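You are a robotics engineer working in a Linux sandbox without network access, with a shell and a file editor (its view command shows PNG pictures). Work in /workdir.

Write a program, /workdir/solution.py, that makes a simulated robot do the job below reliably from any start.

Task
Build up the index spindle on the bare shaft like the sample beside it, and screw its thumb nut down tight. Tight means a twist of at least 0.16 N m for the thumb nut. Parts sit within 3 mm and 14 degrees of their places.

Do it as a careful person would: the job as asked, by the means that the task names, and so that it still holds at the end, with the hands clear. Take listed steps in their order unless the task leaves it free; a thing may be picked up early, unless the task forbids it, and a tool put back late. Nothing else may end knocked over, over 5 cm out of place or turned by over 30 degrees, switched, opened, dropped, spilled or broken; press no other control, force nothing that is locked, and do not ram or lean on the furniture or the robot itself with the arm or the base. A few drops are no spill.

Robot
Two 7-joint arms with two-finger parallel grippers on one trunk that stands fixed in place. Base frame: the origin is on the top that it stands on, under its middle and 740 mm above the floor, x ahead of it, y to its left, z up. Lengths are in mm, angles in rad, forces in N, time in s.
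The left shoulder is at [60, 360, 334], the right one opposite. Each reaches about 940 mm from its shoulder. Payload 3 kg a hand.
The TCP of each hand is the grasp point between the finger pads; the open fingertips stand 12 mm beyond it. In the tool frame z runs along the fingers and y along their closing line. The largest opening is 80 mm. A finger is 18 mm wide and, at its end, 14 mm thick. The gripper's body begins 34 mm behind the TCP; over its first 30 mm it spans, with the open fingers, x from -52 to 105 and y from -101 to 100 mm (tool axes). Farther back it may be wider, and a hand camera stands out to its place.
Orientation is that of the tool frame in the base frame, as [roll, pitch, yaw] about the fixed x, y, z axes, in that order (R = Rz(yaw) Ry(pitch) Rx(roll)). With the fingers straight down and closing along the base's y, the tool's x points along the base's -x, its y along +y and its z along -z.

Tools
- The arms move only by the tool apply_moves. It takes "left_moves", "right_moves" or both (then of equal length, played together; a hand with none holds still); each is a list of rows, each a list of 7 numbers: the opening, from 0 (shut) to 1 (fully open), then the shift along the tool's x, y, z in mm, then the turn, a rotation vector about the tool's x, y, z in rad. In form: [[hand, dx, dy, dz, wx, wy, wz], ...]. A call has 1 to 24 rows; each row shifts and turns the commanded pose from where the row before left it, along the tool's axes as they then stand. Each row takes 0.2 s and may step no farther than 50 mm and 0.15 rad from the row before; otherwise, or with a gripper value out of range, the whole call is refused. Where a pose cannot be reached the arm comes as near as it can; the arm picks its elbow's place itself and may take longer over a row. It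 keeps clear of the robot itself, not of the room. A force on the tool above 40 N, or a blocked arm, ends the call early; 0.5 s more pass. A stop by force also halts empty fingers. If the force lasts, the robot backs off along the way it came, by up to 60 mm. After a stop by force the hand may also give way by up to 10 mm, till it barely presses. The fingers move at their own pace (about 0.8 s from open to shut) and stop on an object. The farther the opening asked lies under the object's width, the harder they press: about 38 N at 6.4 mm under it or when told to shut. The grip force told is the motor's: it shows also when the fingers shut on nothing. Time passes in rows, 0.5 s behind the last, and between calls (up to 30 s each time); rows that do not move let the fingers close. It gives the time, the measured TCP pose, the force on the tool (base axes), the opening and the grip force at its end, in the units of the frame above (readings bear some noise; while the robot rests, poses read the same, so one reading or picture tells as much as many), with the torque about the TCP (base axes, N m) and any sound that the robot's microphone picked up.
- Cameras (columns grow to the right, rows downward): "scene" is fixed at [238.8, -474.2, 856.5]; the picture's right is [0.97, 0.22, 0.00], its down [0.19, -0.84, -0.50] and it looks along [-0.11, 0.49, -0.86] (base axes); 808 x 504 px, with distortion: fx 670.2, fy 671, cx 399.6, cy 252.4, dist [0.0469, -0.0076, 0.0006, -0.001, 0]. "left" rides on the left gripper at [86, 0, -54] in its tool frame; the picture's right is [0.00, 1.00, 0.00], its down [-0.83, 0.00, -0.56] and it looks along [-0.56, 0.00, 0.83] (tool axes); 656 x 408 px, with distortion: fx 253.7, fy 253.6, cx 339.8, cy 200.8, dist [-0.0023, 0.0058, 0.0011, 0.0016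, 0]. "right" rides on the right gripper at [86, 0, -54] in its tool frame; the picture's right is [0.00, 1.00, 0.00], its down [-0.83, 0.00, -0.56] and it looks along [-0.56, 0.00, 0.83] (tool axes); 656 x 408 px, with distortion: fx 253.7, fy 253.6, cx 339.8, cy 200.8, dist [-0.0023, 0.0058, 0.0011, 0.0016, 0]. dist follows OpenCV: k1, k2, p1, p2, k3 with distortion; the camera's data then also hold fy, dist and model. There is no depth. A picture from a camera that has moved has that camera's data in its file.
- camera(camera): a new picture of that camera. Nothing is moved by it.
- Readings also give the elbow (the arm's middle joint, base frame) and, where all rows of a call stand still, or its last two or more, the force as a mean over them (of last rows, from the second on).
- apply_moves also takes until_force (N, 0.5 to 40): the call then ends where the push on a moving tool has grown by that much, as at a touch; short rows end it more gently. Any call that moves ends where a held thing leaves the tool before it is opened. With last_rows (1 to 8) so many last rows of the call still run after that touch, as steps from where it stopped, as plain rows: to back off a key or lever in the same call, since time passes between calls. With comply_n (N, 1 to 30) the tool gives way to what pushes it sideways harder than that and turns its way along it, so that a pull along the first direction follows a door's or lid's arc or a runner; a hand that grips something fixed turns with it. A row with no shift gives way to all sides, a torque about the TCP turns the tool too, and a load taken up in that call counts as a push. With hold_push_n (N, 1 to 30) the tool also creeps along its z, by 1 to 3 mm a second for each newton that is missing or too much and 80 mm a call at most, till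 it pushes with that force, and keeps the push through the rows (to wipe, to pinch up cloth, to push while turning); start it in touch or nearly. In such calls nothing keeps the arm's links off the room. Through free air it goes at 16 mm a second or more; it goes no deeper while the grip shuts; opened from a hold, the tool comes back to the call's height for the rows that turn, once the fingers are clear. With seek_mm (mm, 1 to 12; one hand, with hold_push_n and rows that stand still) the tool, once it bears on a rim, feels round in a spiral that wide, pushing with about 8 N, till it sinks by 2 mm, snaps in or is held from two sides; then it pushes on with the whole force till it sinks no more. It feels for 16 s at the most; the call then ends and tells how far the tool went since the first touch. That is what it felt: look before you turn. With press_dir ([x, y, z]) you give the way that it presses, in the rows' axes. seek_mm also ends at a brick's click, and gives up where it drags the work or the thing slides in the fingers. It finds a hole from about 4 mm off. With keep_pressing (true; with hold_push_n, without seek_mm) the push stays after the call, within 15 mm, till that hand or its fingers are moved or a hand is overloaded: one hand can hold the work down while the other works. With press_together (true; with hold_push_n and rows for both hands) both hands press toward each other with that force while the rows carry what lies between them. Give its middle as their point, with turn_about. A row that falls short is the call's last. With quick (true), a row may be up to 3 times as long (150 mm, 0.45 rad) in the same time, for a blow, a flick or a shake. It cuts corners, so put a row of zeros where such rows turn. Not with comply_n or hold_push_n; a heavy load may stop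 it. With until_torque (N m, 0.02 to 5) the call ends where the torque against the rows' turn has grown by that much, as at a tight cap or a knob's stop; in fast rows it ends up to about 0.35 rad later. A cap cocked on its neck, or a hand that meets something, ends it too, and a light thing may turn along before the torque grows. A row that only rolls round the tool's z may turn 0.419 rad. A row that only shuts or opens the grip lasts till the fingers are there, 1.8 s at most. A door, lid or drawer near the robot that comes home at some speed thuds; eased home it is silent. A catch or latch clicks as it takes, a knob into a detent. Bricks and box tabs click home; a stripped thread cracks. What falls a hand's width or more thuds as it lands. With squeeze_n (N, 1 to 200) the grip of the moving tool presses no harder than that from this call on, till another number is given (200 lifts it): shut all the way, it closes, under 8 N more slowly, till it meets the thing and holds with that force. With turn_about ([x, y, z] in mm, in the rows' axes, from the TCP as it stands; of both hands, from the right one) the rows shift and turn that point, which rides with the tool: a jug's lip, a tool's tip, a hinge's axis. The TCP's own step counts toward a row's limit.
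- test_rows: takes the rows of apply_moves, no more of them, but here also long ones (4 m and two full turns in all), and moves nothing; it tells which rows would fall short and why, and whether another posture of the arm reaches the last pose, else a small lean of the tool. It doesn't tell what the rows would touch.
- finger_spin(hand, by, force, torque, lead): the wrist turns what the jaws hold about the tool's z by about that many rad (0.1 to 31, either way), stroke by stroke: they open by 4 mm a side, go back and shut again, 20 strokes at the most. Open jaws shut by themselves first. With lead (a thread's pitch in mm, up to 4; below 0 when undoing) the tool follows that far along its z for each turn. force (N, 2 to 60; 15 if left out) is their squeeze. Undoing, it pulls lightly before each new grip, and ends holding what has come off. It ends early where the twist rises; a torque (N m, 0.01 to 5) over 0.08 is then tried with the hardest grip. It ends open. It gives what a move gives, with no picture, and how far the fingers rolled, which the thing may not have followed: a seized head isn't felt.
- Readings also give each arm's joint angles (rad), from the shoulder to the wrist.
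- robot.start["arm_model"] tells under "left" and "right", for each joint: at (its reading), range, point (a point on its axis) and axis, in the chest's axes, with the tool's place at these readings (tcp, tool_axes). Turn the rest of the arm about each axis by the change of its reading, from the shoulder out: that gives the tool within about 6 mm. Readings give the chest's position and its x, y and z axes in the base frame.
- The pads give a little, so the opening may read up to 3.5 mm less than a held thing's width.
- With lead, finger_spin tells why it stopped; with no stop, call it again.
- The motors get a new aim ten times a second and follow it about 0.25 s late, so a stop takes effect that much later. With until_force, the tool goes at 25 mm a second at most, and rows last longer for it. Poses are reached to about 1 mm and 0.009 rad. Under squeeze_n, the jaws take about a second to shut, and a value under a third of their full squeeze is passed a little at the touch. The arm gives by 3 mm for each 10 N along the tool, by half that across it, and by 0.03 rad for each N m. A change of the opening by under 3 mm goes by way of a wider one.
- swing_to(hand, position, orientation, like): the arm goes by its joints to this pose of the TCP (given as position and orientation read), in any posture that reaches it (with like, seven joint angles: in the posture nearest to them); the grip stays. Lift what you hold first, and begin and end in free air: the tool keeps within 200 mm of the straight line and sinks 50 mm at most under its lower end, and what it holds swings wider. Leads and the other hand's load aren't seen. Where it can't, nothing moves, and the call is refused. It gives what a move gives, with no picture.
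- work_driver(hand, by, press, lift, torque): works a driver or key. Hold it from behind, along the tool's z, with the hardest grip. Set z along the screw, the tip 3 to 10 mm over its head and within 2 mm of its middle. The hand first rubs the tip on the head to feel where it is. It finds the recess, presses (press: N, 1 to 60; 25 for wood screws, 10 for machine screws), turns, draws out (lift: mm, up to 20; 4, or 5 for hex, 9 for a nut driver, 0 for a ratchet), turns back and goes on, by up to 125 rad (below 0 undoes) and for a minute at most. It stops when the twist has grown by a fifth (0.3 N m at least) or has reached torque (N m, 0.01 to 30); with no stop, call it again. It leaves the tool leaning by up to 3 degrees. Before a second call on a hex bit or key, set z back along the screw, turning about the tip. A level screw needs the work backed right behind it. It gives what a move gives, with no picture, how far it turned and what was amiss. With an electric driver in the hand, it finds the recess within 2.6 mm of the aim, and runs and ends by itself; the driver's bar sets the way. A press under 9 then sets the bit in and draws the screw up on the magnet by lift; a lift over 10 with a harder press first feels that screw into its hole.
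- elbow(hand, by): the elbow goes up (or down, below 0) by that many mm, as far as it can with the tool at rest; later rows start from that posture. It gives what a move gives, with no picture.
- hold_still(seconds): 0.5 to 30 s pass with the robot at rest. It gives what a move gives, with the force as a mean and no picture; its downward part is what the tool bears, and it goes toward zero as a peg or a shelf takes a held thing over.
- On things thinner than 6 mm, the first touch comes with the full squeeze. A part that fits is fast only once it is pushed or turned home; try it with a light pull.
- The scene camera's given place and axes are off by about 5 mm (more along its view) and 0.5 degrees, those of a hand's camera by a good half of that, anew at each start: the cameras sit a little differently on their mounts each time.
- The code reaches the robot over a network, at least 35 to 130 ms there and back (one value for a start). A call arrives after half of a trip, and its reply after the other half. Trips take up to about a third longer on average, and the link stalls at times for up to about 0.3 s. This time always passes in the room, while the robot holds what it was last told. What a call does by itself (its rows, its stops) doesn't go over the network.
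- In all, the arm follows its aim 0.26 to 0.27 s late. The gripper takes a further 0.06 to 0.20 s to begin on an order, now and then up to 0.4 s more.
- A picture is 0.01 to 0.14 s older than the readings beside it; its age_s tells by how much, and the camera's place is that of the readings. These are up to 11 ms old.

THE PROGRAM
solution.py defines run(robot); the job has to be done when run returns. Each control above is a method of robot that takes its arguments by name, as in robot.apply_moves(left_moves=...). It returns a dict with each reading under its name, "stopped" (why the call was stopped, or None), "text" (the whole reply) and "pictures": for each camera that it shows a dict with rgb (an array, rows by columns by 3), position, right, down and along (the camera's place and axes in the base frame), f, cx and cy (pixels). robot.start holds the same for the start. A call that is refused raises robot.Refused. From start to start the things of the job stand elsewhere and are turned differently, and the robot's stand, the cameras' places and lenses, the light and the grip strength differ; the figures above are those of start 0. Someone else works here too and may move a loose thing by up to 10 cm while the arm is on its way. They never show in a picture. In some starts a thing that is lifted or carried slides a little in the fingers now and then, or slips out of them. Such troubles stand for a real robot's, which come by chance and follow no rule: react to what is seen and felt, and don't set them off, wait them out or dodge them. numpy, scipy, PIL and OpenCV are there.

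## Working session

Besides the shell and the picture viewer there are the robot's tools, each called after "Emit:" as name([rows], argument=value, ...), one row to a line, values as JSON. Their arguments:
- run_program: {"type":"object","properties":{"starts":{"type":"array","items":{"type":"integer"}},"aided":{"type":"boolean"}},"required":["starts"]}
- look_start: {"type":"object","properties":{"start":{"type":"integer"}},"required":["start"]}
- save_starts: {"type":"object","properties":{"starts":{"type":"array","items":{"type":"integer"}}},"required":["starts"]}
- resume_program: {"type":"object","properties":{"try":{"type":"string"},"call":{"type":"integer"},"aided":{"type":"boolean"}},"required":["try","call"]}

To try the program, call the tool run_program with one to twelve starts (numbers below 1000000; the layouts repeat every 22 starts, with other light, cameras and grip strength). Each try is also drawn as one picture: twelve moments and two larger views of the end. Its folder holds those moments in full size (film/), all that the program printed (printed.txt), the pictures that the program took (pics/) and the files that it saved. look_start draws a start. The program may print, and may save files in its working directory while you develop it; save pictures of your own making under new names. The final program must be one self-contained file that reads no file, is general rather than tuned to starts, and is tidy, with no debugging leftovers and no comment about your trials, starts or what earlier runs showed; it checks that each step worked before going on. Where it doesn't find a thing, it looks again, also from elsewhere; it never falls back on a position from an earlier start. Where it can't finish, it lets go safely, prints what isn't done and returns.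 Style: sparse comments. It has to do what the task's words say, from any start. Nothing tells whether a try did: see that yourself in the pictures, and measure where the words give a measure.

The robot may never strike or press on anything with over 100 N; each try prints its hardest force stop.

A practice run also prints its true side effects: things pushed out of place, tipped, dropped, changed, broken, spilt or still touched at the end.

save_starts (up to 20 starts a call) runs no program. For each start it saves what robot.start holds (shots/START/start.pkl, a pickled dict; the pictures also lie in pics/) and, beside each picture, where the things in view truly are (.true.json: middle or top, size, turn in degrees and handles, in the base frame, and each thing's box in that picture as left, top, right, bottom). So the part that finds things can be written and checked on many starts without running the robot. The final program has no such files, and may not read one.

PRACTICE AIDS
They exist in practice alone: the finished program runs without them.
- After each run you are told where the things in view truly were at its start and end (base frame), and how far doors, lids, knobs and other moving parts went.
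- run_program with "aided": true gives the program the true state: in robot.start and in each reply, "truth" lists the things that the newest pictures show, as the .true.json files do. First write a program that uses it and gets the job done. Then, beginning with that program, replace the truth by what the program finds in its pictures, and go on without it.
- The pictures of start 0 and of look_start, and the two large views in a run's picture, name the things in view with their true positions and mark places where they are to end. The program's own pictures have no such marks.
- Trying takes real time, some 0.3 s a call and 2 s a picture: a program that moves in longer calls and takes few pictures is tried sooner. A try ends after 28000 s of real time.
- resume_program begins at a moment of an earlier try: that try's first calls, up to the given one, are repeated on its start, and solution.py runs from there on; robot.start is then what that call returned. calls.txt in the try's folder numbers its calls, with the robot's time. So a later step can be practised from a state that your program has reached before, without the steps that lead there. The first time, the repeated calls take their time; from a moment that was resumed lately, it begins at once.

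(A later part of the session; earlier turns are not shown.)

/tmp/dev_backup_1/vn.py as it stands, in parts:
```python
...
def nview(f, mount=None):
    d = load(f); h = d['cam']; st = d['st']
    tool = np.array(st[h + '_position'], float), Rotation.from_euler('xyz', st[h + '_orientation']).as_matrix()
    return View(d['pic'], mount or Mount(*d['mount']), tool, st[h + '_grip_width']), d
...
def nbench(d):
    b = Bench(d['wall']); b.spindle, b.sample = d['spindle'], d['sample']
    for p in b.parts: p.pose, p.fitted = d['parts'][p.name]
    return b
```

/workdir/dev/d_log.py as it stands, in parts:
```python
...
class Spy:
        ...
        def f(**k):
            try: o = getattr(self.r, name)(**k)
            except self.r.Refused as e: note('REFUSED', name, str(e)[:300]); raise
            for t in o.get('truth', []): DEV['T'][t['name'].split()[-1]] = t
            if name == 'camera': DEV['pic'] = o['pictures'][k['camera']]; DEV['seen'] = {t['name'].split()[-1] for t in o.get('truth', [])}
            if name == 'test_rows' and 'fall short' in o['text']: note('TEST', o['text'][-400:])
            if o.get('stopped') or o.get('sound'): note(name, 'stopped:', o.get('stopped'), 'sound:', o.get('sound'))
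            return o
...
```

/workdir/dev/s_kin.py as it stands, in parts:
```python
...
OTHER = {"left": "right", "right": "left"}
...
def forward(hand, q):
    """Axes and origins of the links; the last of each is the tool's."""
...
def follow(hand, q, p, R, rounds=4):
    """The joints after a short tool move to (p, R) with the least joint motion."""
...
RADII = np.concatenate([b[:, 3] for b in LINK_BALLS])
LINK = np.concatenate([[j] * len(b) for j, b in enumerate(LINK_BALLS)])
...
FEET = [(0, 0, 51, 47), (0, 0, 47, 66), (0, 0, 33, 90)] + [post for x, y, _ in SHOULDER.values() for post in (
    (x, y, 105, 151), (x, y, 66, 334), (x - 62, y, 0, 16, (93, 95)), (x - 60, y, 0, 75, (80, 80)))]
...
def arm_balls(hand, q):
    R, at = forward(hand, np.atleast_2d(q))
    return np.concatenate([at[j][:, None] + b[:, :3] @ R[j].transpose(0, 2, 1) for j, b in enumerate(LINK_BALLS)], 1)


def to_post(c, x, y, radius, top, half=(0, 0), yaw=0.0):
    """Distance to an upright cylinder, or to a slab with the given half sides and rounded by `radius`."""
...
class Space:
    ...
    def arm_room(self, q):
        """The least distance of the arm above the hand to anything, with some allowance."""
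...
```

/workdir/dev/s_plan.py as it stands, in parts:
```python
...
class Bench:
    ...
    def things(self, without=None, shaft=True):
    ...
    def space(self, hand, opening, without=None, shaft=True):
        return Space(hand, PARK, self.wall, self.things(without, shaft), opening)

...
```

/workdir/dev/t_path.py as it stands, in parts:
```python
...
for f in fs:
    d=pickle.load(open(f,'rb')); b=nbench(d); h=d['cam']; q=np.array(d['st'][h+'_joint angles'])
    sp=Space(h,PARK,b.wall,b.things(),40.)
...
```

```bash
cd /workdir; ls runs | tail -12; for s in 11 12 13; do echo == $s; head -c 3500 runs/027_start$s/printed.txt; done; cat dev/vn.py dev/t_plan.py dev/t_t2.py
```

```text
024_start6
025_start14
025_start15
025_start19
025_start20
025_start5
025_start6
026_start14
027_start11
027_start12
027_start13
027_start9
== 11
49 survey [154.9  -0.1] 180.0 [254.6 260. ] 446.0 pdsft missing []
157  moved pulley [ 338.3 -189.2   63.1] [ 308. -174.    0.] t0 y-3 err [  0.  -0. -10.] y-179 T180
157 SABOTAGED pulley side [ 308. -174.    0.] t0 y-3 err [  0.  -0. -10.] y-179 T180
214  moved thumb nut [ 252.7 -220.3    0. ] [ 252.8 -210.2    0. ] t0 y19 err [-0.2 10.8  0. ] y-0 T0
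236  slid [ 5.6  0.  -1. ] [ 337.8 -120.2  163.5] t127 y90 err [ 5.8 -0.2  9.5] y-178 T120
245  moved disc [ 337.  -124.1   97.1] [ 399.5 -123.8   -0. ] t0 y88 err [ 0.5  0.2 -0. ] y-0 T0
245 SABOTAGED disc flip [ 399.5 -123.8   -0. ] t0 y88 err [ 0.5  0.2 -0. ] y-0 T0
355  RULED OUT spacer deliver 1442 None
365 SABOTAGED spacer side [295. -26.   0.] t0 y97 err [ 0. -0.  0.] y-0 T0
458  set down flag None true [323. -76.   7.] t180
458 SABOTAGED flag side None true [323. -76.   7.] t180
464  FIND flag 1 views [314.1 -76.4  17.1] t160 y180 err [-8.9 -0.4 10.1] y-179 T180
464  plan flag left m20 pitch -0.27 -> 1.50 left 1.72 z [300.6   0.   17.2]
498  plan flag left m20 pitch -0.05 -> 1.50 left 1.59 z [300.6   0.   15.1]
538  set down flag [307.5  -1.4  13.8] t180 y179 err [-8.5  0.6  6.8] y179 T180
538  plan flag left m20 pitch 0.08 -> 1.50 left 1.72 z [300.6   0.   15.8]
555  moved flag [307.5  -1.4  13.8] [283.1 -55.1  13.8] t180 y176 err [-8.9  0.9  6.8] y180 T180
555  plan flag left m20 pitch -0.00 -> 1.50 left 1.64 z [300.6   0.   14.1]
599  set down flag [305.1  -1.1  13.8] t180 y176 err [-7.9  0.9  6.8] y179 T180
599  plan flag left m20 pitch 0.10 -> 1.50 left 1.75 z [300.6   0.   15.2]
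638  set down flag [304.1  -0.6  13.8] t180 y176 err [-7.9  0.4  6.8] y180 T180
638  plan flag left m20 pitch 0.13 -> 1.50 left 1.77 z [300.6   0.   15.5]
681  set down flag [305.9   0.2  13.8] t180 y176 err [-8.1  0.2  6.8] y180 T180
681  plan flag left m20 pitch -0.03 -> 1.50 left 1.61 z [300.6   0.   14.5]
721  set down flag [303.9  -0.5  13.8] t180 y176 err [-8.1  0.5  6.8] y180 T180
721  plan flag left m20 pitch 0.05 -> 1.50 left 1.69 z [300.6   0.   14.5]
762  set down flag [304.1  -1.3  13.8] t180 y176 err [-7.9 -0.3  6.8] y180 T180
762  plan flag left m20 pitch 0.01 -> 1.50 left 1.65 z [300.6   0.   14.2]
801  set down flag [303.   -1.   13.8] t180 y177 err [-8.  -0.   6.8] y179 T180
801  plan flag left m20 pitch 0.18 -> 1.50 left 1.83 z [300.6   0.   15.5]
840  set down flag [306.2   0.1  13.8] t180 y177 err [-7.8  0.1  6.8] y179 T180
840  plan flag left m20 pitch -0.03 -> 1.50 left 1.61 z [300.6   0.   15.1]
877  set down flag [304.6   0.1  13.8] t180 y177 err [-8.4  0.1  6.8] y179 T180
877  plan flag left m20 pitch -0.05 -> 1.50 left 1.59 z [300.6   0.   14.6]
913  set down flag [304.7   0.3  13.8] t180 y178 err [-8.3  0.3  6.8] y180 T180
913  plan flag left m20 pitch 0.10 -> 1.50 left 1.75 z [300.6   0.   14.9]
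953  set down flag [304.   -0.8  13.8] t180 y176 err [-8.   0.2  6.8] y179 T180
953  plan flag left m20 pitch 0.08 -> 1.50 left 1.72 z [300.6   0.   16.2]
989  set down flag [303.7  -0.5  13.8] t180 y177 err [-8.3  0.5  6.8] y180 T180
989  plan flag left m20 pitch 0.10 -> 1.50 left 1.74 z [300.6   0.   15.9]
1030  set down flag [306.8  -2.2  13.8] t180 y179 err [-8.2 -0.2  6.8] y180 T180
1030  plan flag left m20 pitch 0.08 -> 1.50 left 1.73 z [300.6   0.   16.2]
1068  set down flag [304.7  -2.1  13.8] t180 y179 err [-8.3 -0.1  6.8] y179 T180
Stopped: the flag didn't get onto the shaft.
Not done: the flag isn't on the shaft, the thumb nut isn't on the shaft, the thumb nut isn't tight== 12
48 survey [154.9  -0. ] 180.0 [254.8 259.8] 446.0 pdsft missing []
129  SLIPPED at [ 281.8 -138.7  148.7] 0.1
133 SABOTAGED pulley side None true [321. -86.  19.] t90
136  FIND pulley 1 views [330.9 -88.9  19.2] t89 y72 err [ 9.9 -2.9  0.2] y-94 T90
136  plan pulley left m6 pitch -0.02 -> 1.03 left 0.50 z [320.4 -80.   23.7]
146  RULED OUT pulley approach 1393 None
152  FIND pulley 1 views [311.9 -84.2  19.1] t89 y78 err [-9.1  1.8  0.1] y-88 T90
152  plan pulley right m6 pitch -0.04 -> 1.04 left 0.50 z [320.4 -80.   24.6]
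184  RULED OUT pulley approach 1393 None
190  FIND pulley 1 views [330.  -88.7  19.1] t88 y-98 err [ 9.  -2.7  0.1] y96 T90
190  plan pulley left m20 pitch -0.37 -> 0.80 left 0.36 z [320.4 -80.   20. ]
228  RULED OUT pulley approach 1393 None
238  FIND pulley 1 views [312.  -84.3  19.1] t89 y75 err [-9.   1.7  0.1] y-91 T90
238  plan pulley left m6 pitch -0.07 -> 0.99 left 0.50 z [320.4 -80.   20.9]
248  moved pulley [312.  -84.3  19.1] [ 120.1 -303.8    6. ] t18 y178 err [-200.9 -217.8  -13. ] y12 T90
248  NO PLAN [ 120.1 -303.8    6. ] t18 y178 err [-200.9 -217.8  -13. ] y12 T90
258  FIND pulley 1 views [330.  -88.5  19.1] t86 y54 err [ 9.  -2.5  0.1] y-112 T90
258  plan pulley left m19 pitch -0.12 -> 0.87 left 0.50 z [320.4 -80.   23.3]
268  RULED OUT pulley approach 1393 None
276  FIND pulley 1 views [330.5 -88.7  19.2] t88 y60 err [ 9.5 -2.7  0.2] y-106 T90
276  plan pulley right m6 pitch -0.01 -> 1.03 left 0.50 z [320.4 -80.   23.9]
309  RULED OUT pulley approach 1393 None
315  FIND pulley 1 views [330.4 -88.9  19.2] t87 y82 err [ 9.4 -2.9  0.2] y-84 T90
315  plan pulley left m6 pitch -0.12 -> 0.99 left 0.50 z [320.4 -80.   21.3]
345  moved pulley [330.4 -88.9  19.2] [ 123.6 -309.2    5.8] t18 y27 err [-197.4 -223.2  -13.2] y-139 T90
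345  NO PLAN [ 123.6 -309.2    5.8] t18 y27 err [-197.4 -223.2  -13.2] y-139 T90
355  FIND pulley 1 views [329.8 -88.4  19.1] t84 y99 err [ 8.8 -2.4  0.1] y-67 T90
355  plan pulley left m11 pitch 0.01 -> 0.98 left 0.50 z [320.4 -80.   22.8]
365  moved pulley [329.8 -88.4  19.1] [311.2 -83.3  19.2] t88 y-103 err [-9.8  2.7  0.2] y91 T90
397  moved pulley [329.4 -79.3  27.1] [331.3 -76.5   0. ] t0 y63 err [ 0.3 -0.5  0. ] y1 T0
397  set down pulley [331.3 -76.5   0. ] t0 y63 err [ 0.3 -0.5  0. ] y1 T0
466  slid [ 4.8  0.  -0.7] [320.7 -22.1 161.7] t126 y90 err [-0.3  5.9  8.7] y-26 T120
478  moved disc [320.  -22.9  60.9] [341.7 -54.9  13.8] t180 y6 err [0.7 0.1 6.8] y180 T180
478  set down disc [341.7 -54.9  13.8] t180 y6 err [0.7 0.1 6.8] y180 T180
478 SABOTAGED disc flip [341.7 -54.9  13.8] t180 y6 err [0.7 0.1 6.8] y180 T180
478  plan disc left m6 pitch -0.55 -> 1.50 left 1.09 z [ 320.5 -160.    53.2]
501  RULED OUT disc approach 1393 None
510  FIND disc 1 views [341.6 -55.   13.8] t180 y6 err [ 0.6 -0.   6.8] y180 T180
510  plan disc right m6 pitch -0.54 -> 1.50 left 1.10 z [ 280.5 -200.    53.2]
578  SLIPPED at [ 278.9 -201.3   64. ] 0.1
587  FIND disc 1 views [ 331.2 -171.4   -0. ] t0 y-39 err [ 0.2 -0.4 -0. ] y1 T0
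688  moved spacer [319.6 -25.3  50.4] [320.  -72.7  -0. ] t0 y33 err [ 0.   0.3 -0. ] y0 T0
688 SABOTAGED spacer side [320.  -72.7  -0. ] t0 y33 err [ 0.   0.3 -0. ] y0 T0
768  moved flag [319.6 -22.3  59.4] [276.  -18.8  13.8] t180 y-50 err [ 5.  -5.8  6.8] y-180 T180
768  set down flag [276.  -18.8  13.8] t180 y-50 err [ 5.  -5.8  6.8] y-180 T180
768 SABOTAGED flag flip [276.  -18.8  13.8] t180 y-50 err [ 5.  -5.8  6.8] y-180 T180
768  plan flag left m20 pitch -0.== 13
52 survey [154.8   0. ] 180.0 [254.7 260.1] 446.0 pdsft missing []
148  moved pulley [300.1  -1.4  53.8] [302.  -41.7   0. ] t0 y32 err [  0.    0.3 -10. ] y-178 T180
148 SABOTAGED pulley side [302.  -41.7   0. ] t0 y32 err [  0.    0.3 -10. ] y-178 T180
191  thread pulley True tries 2
225  slid [ 5.4  0.1 -0.9] [300.9  -3.2 162.3] t127 y-8 err [-0.1  5.8  9.3] y-152 T120
235  moved disc [298.9  -3.   63.6] [283.2  -3.5  13.8] t180 y32 err [0.2 0.5 6.8] y180 T180
235  set down disc [283.2  -3.5  13.8] t180 y32 err [0.2 0.5 6.8] y180 T180
235 SABOTAGED disc flip [283.2  -3.5  13.8] t180 y32 err [0.2 0.5 6.8] y180 T180
235  plan disc left m6 pitch -0.56 -> 1.50 left 1.08 z [320.5   0.   53.2]
256  RULED OUT disc approach 1393 None
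267  FIND disc 1 views [283.3  -3.6  13.8] t180 y32 err [0.3 0.4 6.8] y180 T180
267  plan disc right m6 pitch -0.58 -> 1.50 left 1.06 z [ 300.5 -120.    53.2]
334  moved disc [ 301.3 -128.3   51. ] [ 308.3 -104.1    0. ] t0 y-12 err [-0.7 -0.1  0. ] y-0 T0
334  set down disc [ 308.3 -104.1    0. ] t0 y-12 err [-0.7 -0.1  0. ] y-0 T0
440  moved spacer [300.   -4.2  49.8] [300.4 -54.4   0. ] t0 y-157 err [-0.6  0.6  0. ] y-0 T0
440 SABOTAGED spacer side [300.4 -54.4   0. ] t0 y-157 err [-0.6  0.6  0. ] y-0 T0
552  moved flag [ 319.8 -136.2   49.9] [320.5 -84.5  13.8] t180 y132 err [-5.5  5.5  6.8] y-180 T180
552  set down flag [320.5 -84.5  13.8] t180 y132 err [-5.5  5.5  6.8] y-180 T180
552 SABOTAGED flag side [320.5 -84.5  13.8] t180 y132 err [-5.5  5.5  6.8] y-180 T180
552  plan flag left m20 pitch 0.00 -> 1.50 left 1.64 z [300.5 -60.   14.9]
620  set down flag [304.2 -63.1  13.8] t180 y132 err [-5.8  5.9  6.8] y180 T180
620  plan flag left m20 pitch -0.09 -> 1.50 left 1.55 z [300.5 -60.   15.9]
660  set down flag [301.8 -62.3  13.8] t180 y130 err [-5.2  5.7  6.8] y179 T180
660  plan flag left m20 pitch 0.01 -> 1.50 left 1.65 z [300.5 -60.   14.2]
700  set down flag [303.7 -62.1  13.8] t180 y131 err [-5.3  5.9  6.8] y180 T180
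700  plan flag left m20 pitch -0.02 -> 1.50 left 1.62 z [300.5 -60.   15.3]
738  set down flag [303.2 -62.8  13.8] t180 y127 err [-4.8  6.2  6.8] y-180 T180
738  plan flag left m20 pitch 0.01 -> 1.50 left 1.65 z [300.5 -60.   16.4]
780  set down flag [303.3 -60.6  13.8] t180 y128 err [-4.7  6.4  6.8] y180 T180
780  plan flag left m20 pitch -0.12 -> 1.50 left 1.52 z [300.5 -60.   15.4]
822  set down flag [302.3 -64.4  13.8] t180 y128 err [-4.7  5.6  6.8] y179 T180
822  plan flag left m20 pitch -0.03 -> 1.50 left 1.61 z [300.5 -60.   15.7]
862  set down flag [302.9 -64.2  13.8] t180 y128 err [-5.1  6.8  6.8] y180 T180
862  plan flag left m20 pitch -0.01 -> 1.50 left 1.63 z [300.5 -60.   15.3]
898  set down flag [304.  -59.9  13.8] t180 y128 err [-5.   6.1  6.8] y180 T180
898  plan flag left m20 pitch -0.06 -> 1.50 left 1.58 z [300.5 -60.   14.9]
934  set down flag [303.1 -62.6  13.8] t180 y127 err [-4.9  6.4  6.8] y179 T180
934  plan flag left m20 pitch 0.05 -> 1.50 left 1.69 z [300.5 -60.   18. ]
971  set down flag [300.6 -62.6  13.8] t180 y127 err [-5.4  6.4  6.8] y179 T180
971  plan flag left m20 pitch -0.07 -> 1.50 left 1.57 z [300.5 -60.   15.8]
1009  set down flag [303.  -64.5  13.8] t180 y127 err [-5.   6.5  6.8] y179 T180
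1009  plan flag left m20 pitch -0.06 -> 1.50 left 1.58 z [300.5 -60.   16.5]
1052  set down flag [300.6 -61.8  13.8] t180 y131 err [-5.4  6.2  6.8] y179 T180
1052  plan flag left m20 pitch 0.06 -> 1.50 left 1.70 z [300.5 -60.   15. ]
1090  set down flag [302.7 -61. # helpers for the new pickles (runs >= 019)
import sys, time
from vlib import *
for f_ in ('s_kin', 's_see', 's_plan', 's_arm', 's_eye'): exec(open(f_ + '.py').read())
def nview(f, mount=None):
    d = load(f); h = d['cam']; st = d['st']
    tool = np.array(st[h + '_position'], float), Rotation.from_euler('xyz', st[h + '_orientation']).as_matrix()
    return View(d['pic'], mount or Mount(*d['mount']), tool, st[h + '_grip_width']), d
def overlay(v, shape, pose, size=300, half=None, text=''):
    at, R = pose; px, _, vis = (x[0] for x in shape.outline(v, at[None], R[None])); vis = vis > 0; c = (px.max(0) + px.min(0)) / 2; h = half or .7 * np.ptp(px, axis=0).max(); k = size / 2 / h
    im = crop(np.clip(v.rgb * (.6 + .4 * v.free[..., None]) * 1.3, 0, 255).astype(np.uint8), c, h, k)[:size, :size].copy()
    for p in px[vis]: cv2.circle(im, tuple(np.round((p - c + h) * k * 16).astype(int).tolist()), 14, (255, 0, 255), -1, cv2.LINE_AA, 4)
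    cv2.putText(im, text, (3, 14), 0, .45, (255, 255, 0), 1)
    return im
PARTS = {p.name.split()[-1]: p for p in stack(spindle_parts())}
def nbench(d):
    b = Bench(d['wall']); b.spindle, b.sample = d['spindle'], d['sample']
    for p in b.parts: p.pose, p.fitted = d['parts'][p.name]
    return b
import sys, time, json, pickle, glob
for f in ('s_kin', 's_see', 's_plan'): exec(open(f + '.py').read())
np.set_printoptions(suppress=True, precision=2, linewidth=200)
def layout(s):
    T = {}
    for f in glob.glob(f'../shots/{s}/**/*.true.json', recursive=True):
        j = json.load(open(f))
        for t in (j if isinstance(j, list) else j['things']): T[t['name'].split()[-1]] = t
    b = Bench(448.); by = T['base']['centre'][1] if 'base' in T else None
    if by is None or len(T) < 6: return None
    b.spindle = np.array([155, by, np.pi]); b.sample = np.array([255, by + 260, np.pi])
    for p in b.parts:
        t = T[p.name.split()[-1]]; c = np.array(t['centre'], float); a = np.radians(t['yaw'] - 90); c[2] = 0
        if p.name == 'flag': c[:2] += 8 * np.array([np.cos(a), np.sin(a)])
        p.pose = c, rot(2, a)
    return b
def show(p, plan, t):
    return '%s %s %s m%.0f p%.2f%s %.0fs' % (p.name[:4], p.pose[0][:2].round(), plan.hand[0], plan.merit, np.arcsin(plan.grasp.axes[2, 0]), '' if plan.direct else ' ST', time.time() - t) if plan else '%s %s NONE' % (p.name, p.pose[0][:2])
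if __name__ == '__main__':
  for s in map(int, sys.argv[1:]):
    b = layout(s) or layout(s + 22)
    if b is None: print(s, 'incomplete'); continue
    J = {h: PARK.copy() for h in HANDS}; out = []
    for p in b.parts:
        for k in range(3):
            t = time.time(); plan = b.plan(p, J); out.append(show(p, plan, t))
            if plan is None: break
            J = {h: PARK.copy() for h in HANDS}; J[plan.hand] = plan.joints
            if plan.direct: break
            p.pose = compose(plan.down, plan.grasp.held(p)); p.set_downs += 1
        p.pose = np.array([*b.spindle[:2], p.seat]), rot(2, np.pi)
    print(s, ' | '.join(out), flush=True)
from t_plan import *
s=int(sys.argv[1]); b=layout(s) or layout(s+22); n=int(sys.argv[2]); p=b.parts[n]
for q in b.parts[:n]: q.pose=q.seated(b.spindle)
opts=sorted(b.tight_grasps(p), key=lambda o:o[0])
for c,h,g,_ in opts[:60]:
    sp=b.space(h,g.opening,p); at,hover,up=g.way_out(p)
    r=[float(sp.hand_room(*map(np.array,zip(*trace(x,5)))).min()) for x in ([at,hover],[hover,up])]
    m=[rate(sp,x,least=-50)[2] for x in ([at,hover],[up,hover,at,hover,up])]
    w=max([x.merit for x in b.ways(p,h,g,False,1.)], default=-9)
    if len(m[0]) and m[0].max()>-20: print('%.1f'%c,h,'yaw %.2f pitch %.2f'%(yaw_of(g.axes),np.arcsin(g.axes[2,0])),'sl %.1f'%g.slant,g.offset,'bite',g.bite(p),'room',np.round(r,1),'rate',[round(float(x.max()),1) if len(x) else None for x in m],'ways %.1f'%w)
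```

```bash
cd /workdir; ls runs/027_start12/*.pkl | head -40 | xargs -n1 basename | tr '\n' ' '; echo; sed -n '/^13[3-9]/,/^270/p' runs/027_start12/trace.txt | cut -c1-170 | head -70; cat dev/vlib.py
```

```text
p000__survey.pkl p001__survey.pkl p002__survey.pkl p003__survey.pkl p004__survey.pkl p005__calibrate.pkl p006__calibrate.pkl p007__calibrate.pkl p008__calibrate.pkl p009__survey.pkl p010_pulley_calibrate.pkl p011_pulley_calibrate.pkl p012_pulley_calibrate.pkl p013_pulley_calibrate.pkl p014_pulley_approach.pkl p015_pulley_take.pkl p016_pulley_find.pkl p017_pulley_approach.pkl p018_pulley_find.pkl p019_pulley_approach.pkl p020_pulley_find.pkl p021_pulley_approach.pkl p022_pulley_find.pkl p023_pulley_approach.pkl p024_pulley_find.pkl p025_pulley_approach.pkl p026_pulley_find.pkl p027_pulley_approach.pkl p028_pulley_find.pkl p029_pulley_approach.pkl p030_pulley_find.pkl p031_pulley_approach.pkl p032_pulley_take.pkl p033_pulley_deliver.pkl p034_pulley_set_down.pkl p035_pulley_approach.pkl p036_pulley_take.pkl p037_pulley_deliver.pkl p038_pulley_inspect.pkl p039_disc_approach.pkl 
135.8 look 16 find left [ 257.3 -151.5  191.6]
135.8    rec pulley 0.61 [ 135.6 -330.5   14.7] t50 y-84 err [-185.4 -244.5   -4.3] y110 T90
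135.8    rec pulley 0.72 [  95.9 -169.9   12. ] t39 y176 err [-225.1  -83.9   -7. ] y10 T90
135.8    rec pulley 1.03 [330.9 -88.9  19.2] t89 y72 err [ 9.9 -2.9  0.2] y-94 T90
135.8   notice pulley True [330.9 -88.9  19.2] t89 y72 err [ 9.9 -2.9  0.2] y-94 T90
135.8 plan pulley [330.9 -88.9  19.2] t89 y72 err [ 9.9 -2.9  0.2] y-94 T90 left m6 p-0.02 stage 1s
146.4 look 17 approach left [318.6 -88.   75.6]
146.4    rec pulley 0.25 [325.3 -86.3  13.3] t44 y158 err [ 4.3 -0.3 -5.7] y-8 T90
146.4    rec pulley 0.38 [ 426.3 -299.1    9.8] t31 y135 err [ 105.3 -213.1   -9.2] y-31 T90
146.4   notice pulley False [330.9 -88.9  19.2] t89 y72 err [ 9.9 -2.9  0.2] y-94 T90
152.3 look 18 find left [311.6 -99.9 191.1]
152.3    rec pulley 1.05 [311.9 -84.2  19.1] t89 y78 err [-9.1  1.8  0.1] y-88 T90
152.3   notice pulley True [311.9 -84.2  19.1] t89 y78 err [-9.1  1.8  0.1] y-88 T90
152.3 plan pulley [311.9 -84.2  19.1] t89 y78 err [-9.1  1.8  0.1] y-88 T90 right m6 p-0.04 stage 1s
183.9 look 19 approach right [317.1 -85.5  74.3]
183.9    rec pulley 0.29 [333.6 -87.9   0. ] t0 y70 err [ 12.6  -1.9 -19. ] y-96 T90
183.9    rec pulley 0.22 [ 426.2 -302.1    9.8] t31 y98 err [ 105.2 -216.1   -9.2] y-68 T90
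183.9   notice pulley False [311.9 -84.2  19.1] t89 y78 err [-9.1  1.8  0.1] y-88 T90
190.4 look 20 find right [309.9 -73.3 191. ]
190.4    rec pulley 1.00 [330.  -88.7  19.1] t88 y-98 err [ 9.  -2.7  0.1] y96 T90
190.4    rec pulley 0.33 [  92.4 -163.5    0. ] t0 y-67 err [-228.6  -77.5  -19. ] y127 T90
190.4    rec pulley 0.63 [ 128.8 -316.2   13.1] t43 y44 err [-192.2 -230.2   -5.9] y-122 T90
190.4    rec pulley 0.43 [  78.8 -272.3   10.9] t35 y54 err [-242.2 -186.3   -8.1] y-112 T90
190.4   notice pulley True [330.  -88.7  19.1] t88 y-98 err [ 9.  -2.7  0.1] y96 T90
190.4 plan pulley [330.  -88.7  19.1] t88 y-98 err [ 9.  -2.7  0.1] y96 T90 left m20 p-0.37 stage 1s
228.4 look 21 approach left [299.5 -81.7  69.6]
228.4    rec pulley 0.00 [353.9 -96.9   7.1] t22 y63 err [ 32.9 -10.9 -11.9] y-103 T90
228.4    rec pulley 0.41 [ 425.8 -262.3    6.8] t21 y88 err [ 104.8 -176.3  -12.2] y-78 T90
228.4    rec pulley 0.38 [424.2  -5.4   6.6] t20 y-24 err [103.2  80.6 -12.4] y170 T90
228.4    rec pulley 0.17 [ 424.5 -155.1    6.6] t20 y162 err [103.5 -69.1 -12.4] y-4 T90
228.4   notice pulley False [330.  -88.7  19.1] t88 y-98 err [ 9.  -2.7  0.1] y96 T90
237.6 look 22 find left [287.9 -88.4 191.2]
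237.6    rec pulley 1.04 [312.  -84.3  19.1] t89 y75 err [-9.   1.7  0.1] y-91 T90
237.6    rec pulley 0.54 [  91.7 -165.3   18.3] t73 y141 err [-229.3  -79.3   -0.7] y-25 T90
237.6   notice pulley True [312.  -84.3  19.1] t89 y75 err [-9.   1.7  0.1] y-91 T90
237.6 plan pulley [312.  -84.3  19.1] t89 y75 err [-9.   1.7  0.1] y-91 T90 left m6 p-0.07 stage 2s
247.5 look 23 approach left [321.7 -85.4  72.4]
247.5    rec pulley 0.20 [316.9 -85.4  16.2] t58 y77 err [-4.1  0.6 -2.8] y-89 T90
247.5    rec pulley 0.51 [142.   30.1  10.6] t34 y-12 err [-179.   116.1   -8.4] y-178 T90
247.5    rec pulley 0.37 [122.7 340.   18.8] t78 y117 err [-198.3  426.    -0.2] y-49 T90
247.5    rec pulley 0.76 [ 120.1 -303.8    6. ] t18 y178 err [-200.9 -217.8  -13. ] y12 T90
247.5   notice pulley True [ 120.1 -303.8    6. ] t18 y178 err [-200.9 -217.8  -13. ] y12 T90
247.5 plan pulley [ 120.1 -303.8    6. ] t18 y178 err [-200.9 -217.8  -13. ] y12 T90 None 3s
258.4 look 24 find left [309.7 -92.4 191.7]
258.4    rec pulley 0.99 [330.  -88.5  19.1] t86 y54 err [ 9.  -2.5  0.1] y-112 T90
258.4    rec pulley 0.51 [  98.  -145.6   11.1] t35 y-17 err [-223.   -59.6   -7.9] y177 T90
258.4   notice pulley True [330.  -88.5  19.1] t86 y54 err [ 9.  -2.5  0.1] y-112 T90
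258.4 plan pulley [330.  -88.5  19.1] t86 y54 err [ 9.  -2.5  0.1] y-112 T90 left m19 p-0.12 stage 1s
268.4 look 25 approach left [312.3 -82.9  72.4]
268.4    rec pulley 0.32 [322.6 -86.8  13.6] t45 y88 err [ 1.6 -0.8 -5.4] y-78 T90
268.4    rec pulley 0.35 [ 425.7 -289.3    8.7] t27 y91 err [ 104.7 -203.3  -10.3] y-75 T90
268.4    rec pulley 0.37 [425.8  14.4   8.9] t28 y151 err [104.8 100.4 -10.1] y-15 T90
268.4    rec pulley 0.00 [434.9 -79.6   8.6] t27 y160 err [113.9   6.4 -10.4] y-6 T90
268.4   notice pulley False [330.  -88.5  19.1] t86 y54 err [ 9.  -2.5  0.1] y-112 T90
275.8 look 26 find left [300.  -89.6 191. ]
275.8    rec pulley 1.03 [330.5 -88.7  19.2] t88 y60 err [ 9.5 -2.7  0.2] y-106 T90
275.8    rec pulley 0.47 [  91.8 -154.    13.1] t43 y96 err [-229.2  -68.    -5.9] y-70 T90
275.8   notice pulley True [330.5 -88.7  19.2] t88 y60 err [ 9.5 -2.7  0.2] y-106 T90
275.8 plan pulley [330.5 -88.7  19.2] t88 y60 err [ 9.5 -2.7  0.2] y-106 T90 right m6 p-0.01 stage 1s
308.6 look 27 approach right [318.8 -83.   75.9]
308.6    rec pulley 0.29 [331.3 -88.8  -0. ] t0 y77 err [ 10.3  -2.8 -19. ] y-89 T90
308.6    rec pulley 0.38 [ 426.5 -312.1   10.1] t32 y-86 err [ 105.5 -226.1   -8.9] y108 T90
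308.6   notice pulley False [330.5 -88.7  19.2] t88 y60 err [ 9.5 -2.7  0.2] y-106 T90
315.2 look 28 find right [312.  -70.8 191.8]
315.2    rec pulley 1.05 [330.4 -88.9  19.2] t87 y82 err [ 9.4 -2.9  0.2] y-84 T90
315.2    rec pulley 0.31 [ 100.8 -162.5    5.8] t18 y-85 err [-220.2  -76.5  -13.2] y109 T90
315.2    rec pulley 0.68 [ 130.  -316.3   13.1] t43 y84 err [-191.  -230.3   -5.9] y-82 T90
315.2   notice pulley True [330.4 -88.9  19.2] t87 y82 err [ 9.4 -2.9  0.2] y-84 T90
315.2 plan pulley [330.4 -88.9  19.2] t87 y82 err [ 9.4 -2.9  0.2] y-84 T90 left m6 p-0.12 stage 1s
345.4 look 29 approach left [327.1 -87.7  75.5]
import numpy as np, cv2, pickle, glob
np.set_printoptions(suppress=True, precision=2, linewidth=200)
def project(c, P):
    d = np.asarray(P, float) - c['position']
    z = d @ c['along']; x = d @ c['right'] / z; y = d @ c['down'] / z
    k1, k2, p1, p2, k3 = c['dist']; r2 = x * x + y * y
    s = 1 + r2 * (k1 + r2 * (k2 + r2 * k3))
    return np.stack([c['f'] * (x * s + 2 * p1 * x * y + p2 * (r2 + 2 * x * x)) + c['cx'], c['fy'] * (y * s + p1 * (r2 + 2 * y * y) + 2 * p2 * x * y) + c['cy']], -1)
def plane(c, o, u, v, hu, hv, res):
    a = np.arange(-hu, hu + 1e-6, res); b = np.arange(-hv, hv + 1e-6, res)
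    P = np.asarray(o, float) + a[None, :, None] * np.asarray(u, float) + b[:, None, None] * np.asarray(v, float)
    m = project(c, P).astype(np.float32)
    return cv2.remap(c['rgb'], m[..., 0], m[..., 1], cv2.INTER_CUBIC)
def top(c, o, h, res): return plane(c, o, [1, 0, 0], [0, -1, 0], h, h, res)
def ticks(im, res, step=5):
    im = im.copy(); H, W = im.shape[:2]
    for k in range(-40, 41):
        x = int(round(W // 2 + k * step / res)); y = int(round(H // 2 + k * step / res))
        for j in range(-40, 41):
            yy = int(round(H // 2 + j * step / res))
            if 0 <= x < W and 0 <= yy < H: cv2.circle(im, (x, yy), 1, (255, 0, 255) if (k and j) else (0, 255, 255), -1)
    return im
def save(fn, ims, cols):
    h = max(i.shape[0] for i in ims); w = max(i.shape[1] for i in ims)
    ims = [cv2.copyMakeBorder(i, 0, h - i.shape[0], 0, w - i.shape[1], 0) for i in ims]
    while len(ims) % cols: ims.append(ims[0] * 0)
    cv2.imwrite(fn, np.vstack([np.hstack(ims[i:i + cols]) for i in range(0, len(ims), cols)])[..., ::-1])
def load(f): return pickle.load(open(glob.glob(f)[0], 'rb'))
def load(f):
    d = pickle.load(open(sorted(glob.glob(f))[0], 'rb'))
    if d['pic']['rgb'].ndim < 3: d['pic']['rgb'] = cv2.imdecode(d['pic']['rgb'], cv2.IMREAD_COLOR)
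    for k in ('position', 'right', 'down', 'along'): d['pic'][k] = np.array(d['pic'][k], float)
    return d
def grid(im, res, step=20):
    im = im.copy(); H, W = im.shape[:2]
    for k in range(-20, 21):
        x = int(round(W // 2 + k * step / res)); y = int(round(H // 2 + k * step / res)); o = im.copy(); c = (255, 0, 255) if k else (0, 255, 255)
        cv2.line(o, (x, 0), (x, H), c, 1); cv2.line(o, (0, y), (W, y), c, 1); im = cv2.addWeighted(o, .35, im, .65, 0)
    return im
RUNS = ['013_start1', '013_start2'] + ['018_start%d' % s for s in (3, 5, 6, 18, 20, 21)]
HEIGHT = dict(pulley=20, disc=14, spacer=14, flag=14, nut=14)
def true(d, name):
    t = d['T'][name]; c = np.array(t['centre'], float); a = np.radians(t['yaw'] - 90)
    if name == 'flag': c[:2] += 8 * np.array([np.cos(a), np.sin(a)])
    c[2] -= HEIGHT[name] / 2
    return c, a
def crop(im, c, h, k):
    M = np.array([[1 / k, 0, c[0] - h], [0, 1 / k, c[1] - h]])
    return cv2.warpAffine(im, M, (int(2 * h * k),) * 2, flags=cv2.INTER_CUBIC | cv2.WARP_INVERSE_MAP)
```

```bash
cd /workdir; grep -n -i -B6 -A6 "blocked" runs/027_start11/trace.txt | cut -c1-260 | head -60; grep -n -B8 -A8 "force on the tool\|above 40" runs/027_start11/trace.txt | cut -c1-220 | head -60; grep -n "TRAVEL" runs/027_start1*/printed.txt
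```

```text
25-125.6    rec pulley 0.19 [ 427.1 -109.9    8.7] t27 y26 err [228.1  89.1   8.7] y-90 T0
26-125.6   notice pulley True [ 198.9 -198.8    0. ] t0 y116 err [-0.1  0.2  0. ] y0 T0
27-135.9 look 15 take left [ 197.7 -199.1   18.8]
28-135.9  take [ 197.7 -198.8    0. ] t0 y116 err [-0.3  0.2  0. ] y1 T0 w 36.7
29-144.7 look 16 deliver left [ 320.7 -181.6  150.4]
30-144.7   in hand [ 339.2 -184.7  148.9] t86 y-107 err [ 9.2 -1.7 -1.1] y81 T86
31:144.7 apply_moves stopped: stopped in row 5 (left hand): the arm was blocked (forearm on something outside); the commanded pose is now the measured one sound: None
32-148.7    carry False {'until_force': 10} [ 319.5 -182.8   80. ] short [-1.  -2.8 14.8] F [ 0.1 -0.7  0. ] [-0.02, 0.0, 0.0]
33:148.7 apply_moves stopped: stopped in row 19 (left hand): the arm was blocked (forearm on something outside); the commanded pose is now the measured one sound: None
34-153.0    carry False {'until_force': 4} [ 319.8 -186.    64.5] short [-0.7 -6.  12.8] F [-0.8  0.4  0.1] [0.02, 0.02, -0.03]
35-157.2 look 17 set_down left [ 271.5 -177.    67.2]
36-157.2    rec pulley 1.09 [ 308. -174.    0.] t0 y-3 err [  0.  -0. -10.] y-179 T180
37-157.2    rec pulley 0.50 [ 425.6 -495.9   10.9] t35 y152 err [ 117.6 -321.9    0.9] y-24 T180
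38-157.2   notice pulley True [ 308. -174.    0.] t0 y-3 err [  0.  -0. -10.] y-179 T180
39-157.2  set down pulley [ 308. -174.    0.] t0 y-3 err [  0.  -0. -10.] y-179 T180
--
59-214.0    rec disc 0.36 [ 89.4 -49.7  -0. ] t0 y144 err [-222.6 -110.7   -0. ] y-27 T0
60-214.0   notice disc True [312.   61.5  -0. ] t0 y170 err [-0.   0.5 -0. ] y-1 T0
61-226.6 look 23 take left [313.2  64.2  18.9]
62-226.6  take [312.7  61.3   0. ] t0 y170 err [-0.3  0.3  0. ] y-1 T0 w 23.1
63-235.7 look 24 deliver left [ 320.5 -120.1  151. ]
64-235.7   in hand [ 337.8 -120.2  163.5] t127 y90 err [ 5.8 -0.2  9.5] y-178 T120
65:235.7 apply_moves stopped: stopped in row 5 (left hand): the arm was blocked; the commanded pose is now the measured one sound: None
66-239.5    carry False {'until_force': 10} [ 321.  -120.8   86.4] short [ 0.3 -0.8 21.2] F [-1.2 -0.4  0. ] [0.01, 0.0, 0.0]
67:239.5 apply_moves stopped: stopped in row 5 (left hand): the arm was blocked (forearm on something outside); the commanded pose is now the measured one sound: None
68-240.9    carry False {'until_force': 4} [ 319.8 -124.1   84.4] short [-0.9 -4.1 32.7] F [ 0.2 -0.8  0. ] [-0.03, 0.08, -0.03]
69-244.9 look 25 set_down left [ 269.1 -123.4   88.7]
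70-244.9    rec disc 0.77 [ 399.5 -123.8   -0. ] t0 y88 err [ 0.5  0.2 -0. ] y-0 T0
71-244.9   notice disc True [ 399.5 -123.8   -0. ] t0 y88 err [ 0.5  0.2 -0. ] y-0 T0
72-244.9  set down disc [ 399.5 -123.8   -0. ] t0 y88 err [ 0.5  0.2 -0. ] y-0 T0
73-244.9 plan disc [ 399.5 -123.8   -0. ] t0 y88 err [ 0.5  0.2 -0. ] y-0 T0 left m16 p-0.25 stage 4s
74-259.4 look 26 approach left [ 385.2 -123.6   67.4]
75-259.4    rec disc 0.87 [ 399.6 -124.2   -0. ] t0 y87 err [ 0.6 -0.2 -0. ] y-1 T0
76-259.4   notice disc True [ 399.6 -124.2   -0. ] t0 y87 err [ 0.6 -0.2 -0. ] y-1 T0
77-267.5 look 27 take left [ 397.7 -125.1   17.7]
78-267.5  take [ 399.6 -125.1   -0. ] t0 y87 err [ 0.6 -0.1 -0. ] y-1 T0 w 23.4
79-274.2 look 28 deliver left [279.8  58.4 143.2]
80-274.2   in hand [281.6  58.3 125.5] t1 y89 err [0.6 0.3 0.5] y1 T1
81-279.5    carry True {'until_force': 10} [279.7  60.2  31.6] short [-1.   0.2  1.2] F [ 0.6  0.7 -1.5] [0.0, -0.02, -0.03]
82:279.5 apply_moves stopped: stopped in row 12 (left hand): the force on the tool changed by as much as was asked; the commanded pose now lies on the row's line, as far along as the tool got sound: None
83-282.7    carry False {'until_force': 4} [281.9  61.1  17.9] short [1.2 1.1 1. ] F [ 0.  -0.4  0. ] [-0.01, -0.02, 0.0]
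84-286.5 look 29 set_down left [269.3  61.1  65.8]
85-286.5    rec disc 0.89 [283.2  61.3   0. ] t0 y87 err [0.2 0.3 0. ] y-1 T0
86-286.5    rec disc 0.51 [412.7 -85.9   9.4] t20 y-36 err [ 129.7 -146.9    9.4] y-124 T0
87-286.5    rec disc 0.59 [413.8  44.5   9.4] t20 y29 err [130.8 -16.5   9.4] y-59 T0
88-286.5   notice disc True [283.2  61.3   0. ] t0 y87 err [0.2 0.3 0. ] y-1 T0
89-286.5  set down disc [283.2  61.3   0. ] t0 y87 err [0.2 0.3 0. ] y-1 T0
90-286.5 plan disc [283.2  61.3   0. ] t0 y87 err [0.2 0.3 0. ] y-1 T0 left m20 p0.00 direct 2s
--
103-328.9   spindle True 3 [155.15, 0.24] 179.5 [155.0, 0.0, 56.0] -90.0
104-328.9   on shaft disc True [155.2   0.2  55.7] t0 y179 err [ 0.2  0.2 -0.3] y-1 T0 0.93
105-328.9 FITTED disc [155.2   0.2  55.7] t0 y179 err [ 0.2  0.2 -0.3] y-1 T0
106-335.3 look 34 approach left [294.7 -27.1  64.4]
107-335.3    rec spacer 1.08 [295.2 -27.9   0. ] t0 y56 err [0.2 0.1 0. ] y-0 T0
108-335.3   notice spacer True [295.2 -27.9   0. ] t0 y56 err [0.2 0.1 0. ] y-0 T0
109-344.3 look 35 take left [294.6 -28.2  15. ]
110-344.3  take [295.2 -27.9   0. ] t0 y56 err [-0.8  0.1  0. ] y-0 T0 w 21.0
111:347.2 apply_moves stopped: stopped in row 14 (left hand): the force on the tool passed its limit at 40 N (the readings are from after the stop); the commanded pose is now the measured one sound: None
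112-350.6    carry False {} [281.  -77.1 149.2] short [ 0.4  2.9 -0.8] F [-0.8 -0.3 -0.1] [-0.03, 0.01, 0.02]
113-357.4    carry True {'until_force': 10} [297.  -28.2  29.2] short [ 1.8 -0.3  2.2] F [ 0.1  0.5 -0.2] [0.01, 0.01, 0.01]
114:357.4 apply_moves stopped: stopped in row 13 (left hand): the force on the tool changed by as much as was asked; the commanded pose now lies on the row's line, as far along as the tool got sound: None
115-360.8    carry False {'until_force': 4} [294.2 -26.6  14.8] short [-1.   1.3  1.3] F [0.7 0.  0.4] [0.02, 0.0, 0.01]
116-364.7 look 36 set_down left [294.4 -27.2  64.4]
117-364.7    rec spacer 1.08 [295. -26.   0.] t0 y97 err [ 0. -0.  0.] y-0 T0
118-364.7   notice spacer True [295. -26.   0.] t0 y97 err [ 0. -0.  0.] y-0 T0
119-364.7  set down spacer [295. -26.   0.] t0 y97 err [ 0. -0.  0.] y-0 T0
120-364.7 plan spacer [295. -26.   0.] t0 y97 err [ 0. -0.  0.] y-0 T0 left m20 p0.00 direct 0s
121-370.4 look 37 approach left [294.6 -25.5  65.5]
122-370.4    rec spacer 1.09 [295.  -25.9  -0. ] t0 y80 err [ 0.   0.1 -0. ] y-0 T0
--
154-510.0 look 47 approach left [307.6 -74.9  63.6]
155-510.0    rec flag 0.84 [315.3 -76.2  13.8] t180 y179 err [-7.7 -0.2  6.8] y180 T180
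156-510.0   notice flag True [315.3 -76.2  13.8] t180 y179 err [-7.7 -0.2  6.8] y180 T180
157-517.8 look 48 take left [308.6 -75.6  15.3]
158-517.8  take [315.2 -76.6  13.8] t180 y179 err [-7.8  0.4  6.8] y179 T180 w 22.6
159-524.3 look 49 deliver left [300.1  -0.3 166.4]
160-524.3   in hand [306.7  -1.3 164.9] t180 y179 err [-8.3 -0.3  6.9] y179 T180
161-530.7    carry True {'until_force': 10} [301.6   0.6  27.1] short [1.  0.6 0. ] F [ 0.4 -0.4 -0.6] [0.02, 0.01, -0.01]
162:530.7 apply_moves stopped: stopped in row 11 (left hand): the force on the tool changed by as much as was asked; the commanded pose now lies on the row's line, as far along as the tool got sound: None
163-533.6    carry False {'until_force': 4} [301.   -0.6  15.3] short [ 0.4 -0.6  1.7] F [-0.1 -0.7 -0.1] [-0.01, 0.07, -0.03]
164-537.6 look 50 set_down left [298.2  -0.2  65.1]
165-537.6    rec flag 0.83 [307.5  -1.4  13.8] t180 y179 err [-8.5  0.6  6.8] y179 T180
166-537.6   notice flag True [307.5  -1.4  13.8] t180 y179 err [-8.5  0.6  6.8] y179 T180
167-537.6 plan flag [307.5  -1.4  13.8] t180 y179 err [-8.5  0.6  6.8] y179 T180 left m20 p0.08 stage 7s
168-554.6 look 51 approach left [299.6  -1.   65.4]
169-554.6    rec flag 0.83 [283.1 -55.1  13.8] t180 y176 err [-8.9  0.9  6.8] y180 T180
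170-554.6   notice flag True [283.1 -55.1  13.8] t180 y176 err [-8.9  0.9  6.8] y180 T180
--
172-571.6 look 52 approach left [280.2 -53.6  63.7]
173-571.6    rec flag 0.85 [284.  -55.3  13.8] t180 y176 err [-8.   0.7  6.8] y180 T180
174-571.6   notice flag True [284.  -55.3  13.8] t180 y176 err [-8.   0.7  6.8] y180 T180
runs/027_start12/printed.txt:48:785  TRAVEL FAILED left [0.59, 1.21, 1.11, 1.27, -0.98, 2.35, -0.35] [1.74, -0.01, -0.7, 2.57, -0.01, 0.61, -2.95]
```

```bash
cd /workdir/dev; cat > t_blk.py <<'E'
from vn import *
def report(f, dz, dy=0):
    v, d = nview(f); b = nbench(d); h = d['cam']; q = np.array(d['st'][h + '_joint angles']); p, R = v.tool
    for k in np.linspace(0, 1, 8): q = follow(h, q, p + k * np.array([0, dy, dz - p[2]]), R)
    c = arm_balls(h, q)[0]; print(f[-30:], h, q.round(2), 'other', np.round(d['st'][OTHER[h] + '_joint angles'], 2))
    print(' elbow', forward(h, q)[1][2], 'wrist', forward(h, q)[1][4], 'flange', forward(h,q)[1][5], 'tool z', R[:, 2], 'room', b.space(h, 40).arm_room(q[None]))
    for k in np.flatnonzero((LINK >= 3) & (LINK <= 5)):
        print('  link', LINK[k], c[k], 'floor %.0f wall %.0f' % (c[k, 2] - RADII[k], 449 - c[k, 0] - RADII[k]), 'things %.0f' % (min(to_post(c[k], *t) for t in b.things() + FEET) - RADII[k]))
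report('../runs/027_start11/p016*', 80); report('../runs/027_start11/p024*', 86)
E
OMP_NUM_THREADS=1 python t_blk.py; ls ../runs/027_start11/film; grep -n "" ../runs/027_start11/calls.txt | sed -n '1,3p'; grep -n " 34[4-9]\.\| 35[0-1]\." ../runs/027_start11/calls.txt | cut -c1-200
```

```text
../runs/027_start11/p016* left [ 0.93  0.84  0.52  2.07 -2.09  1.7  -0.44] other [-1.51  0.1  -0.06  1.75  0.01  1.6  -0.  ]
 elbow [196.61 108.62 491.51] wrist [ 128.48 -111.58  173.5 ] flange [ 117.02 -147.44   93.96] tool z [ 0.98 -0.17 -0.07] room [34.07]
  link 3 [172.15  38.07 478.29] floor 421 wall 220 things 253
  link 3 [203.85   0.92 434.46] floor 377 wall 188 things 268
  link 3 [192.31 -16.3  394.51] floor 338 wall 200 things 228
  link 3 [180.77 -33.52 354.57] floor 298 wall 211 things 188
  link 4 [164.63 -86.28 332.41] floor 287 wall 239 things 182
  link 4 [ 149.2  -132.25  305.99] floor 271 wall 265 things 144
  link 4 [ 134.8  -163.06  267.1 ] floor 233 wall 280 things 111
  link 4 [ 118.99 -181.64  206.45] floor 153 wall 277 things 47
  link 4 [ 126.65 -125.06  179.84] floor 128 wall 270 things 88
  link 5 [  82.58 -141.66   96.32] floor 46 wall 316 things 65
  link 5 [ 108.12 -126.63  135.64] floor 86 wall 291 things 81
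  link 5 [ 129.45 -104.4   170.12] floor 120 wall 270 things 67
  link 5 [ 141.62 -151.56   92.27] floor 44 wall 259 things 42
../runs/027_start11/p024* left [ 0.81  0.82  0.64  2.18 -1.97  1.83 -0.39] other [-1.51  0.1  -0.06  1.75  0.01  1.6  -0.  ]
 elbow [216.03 126.25 500.36] wrist [120.91 -86.2  184.01] flange [ 114.18 -119.19  102.71] tool z [ 1.   -0.   -0.08] room [31.19]
  link 3 [190.4   56.04 487.56] floor 431 wall 202 things 249
  link 3 [218.22  19.96 440.32] floor 383 wall 174 things 270
  link 3 [203.32   3.71 401.09] floor 344 wall 189 things 235
  link 3 [188.43 -12.54 361.86] floor 305 wall 204 things 195
  link 4 [174.91 -65.51 338.46] floor 293 wall 229 things 190
  link 4 [ 160.86 -111.42  311.2 ] floor 276 wall 253 things 167
  link 4 [ 144.65 -141.53  272.47] floor 238 wall 270 things 134
  link 4 [ 122.95 -158.51  213.18] floor 160 wall 273 things 70
  link 4 [ 121.3  -100.11  189.62] floor 138 wall 276 things 74
  link 5 [  79.29 -119.04  105.53] floor 56 wall 320 things 54
  link 5 [ 102.67 -102.26  145.49] floor 95 wall 296 things 64
  link 5 [120.7  -78.78 181.02] floor 131 wall 278 things 56
  link 5 [ 139.1  -119.3   100.69] floor 53 wall 262 things 58
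00_0s.png
01_36s.png
02_84s.png
03_126s.png
04_181s.png
05_253s.png
06_351s.png
07_486s.png
08_681s.png
09_797s.png
10_932s.png
11_1074s.png
1:1 1.1 s hold_still
2:2 1.1 s camera
3:3 2.3 s hold_still
206:206 344.3 s hold_still
207:207 344.4 s camera
208:208 345.7 s apply_moves
209:209 347.2 s apply_moves
210:210 350.6 s apply_moves
```

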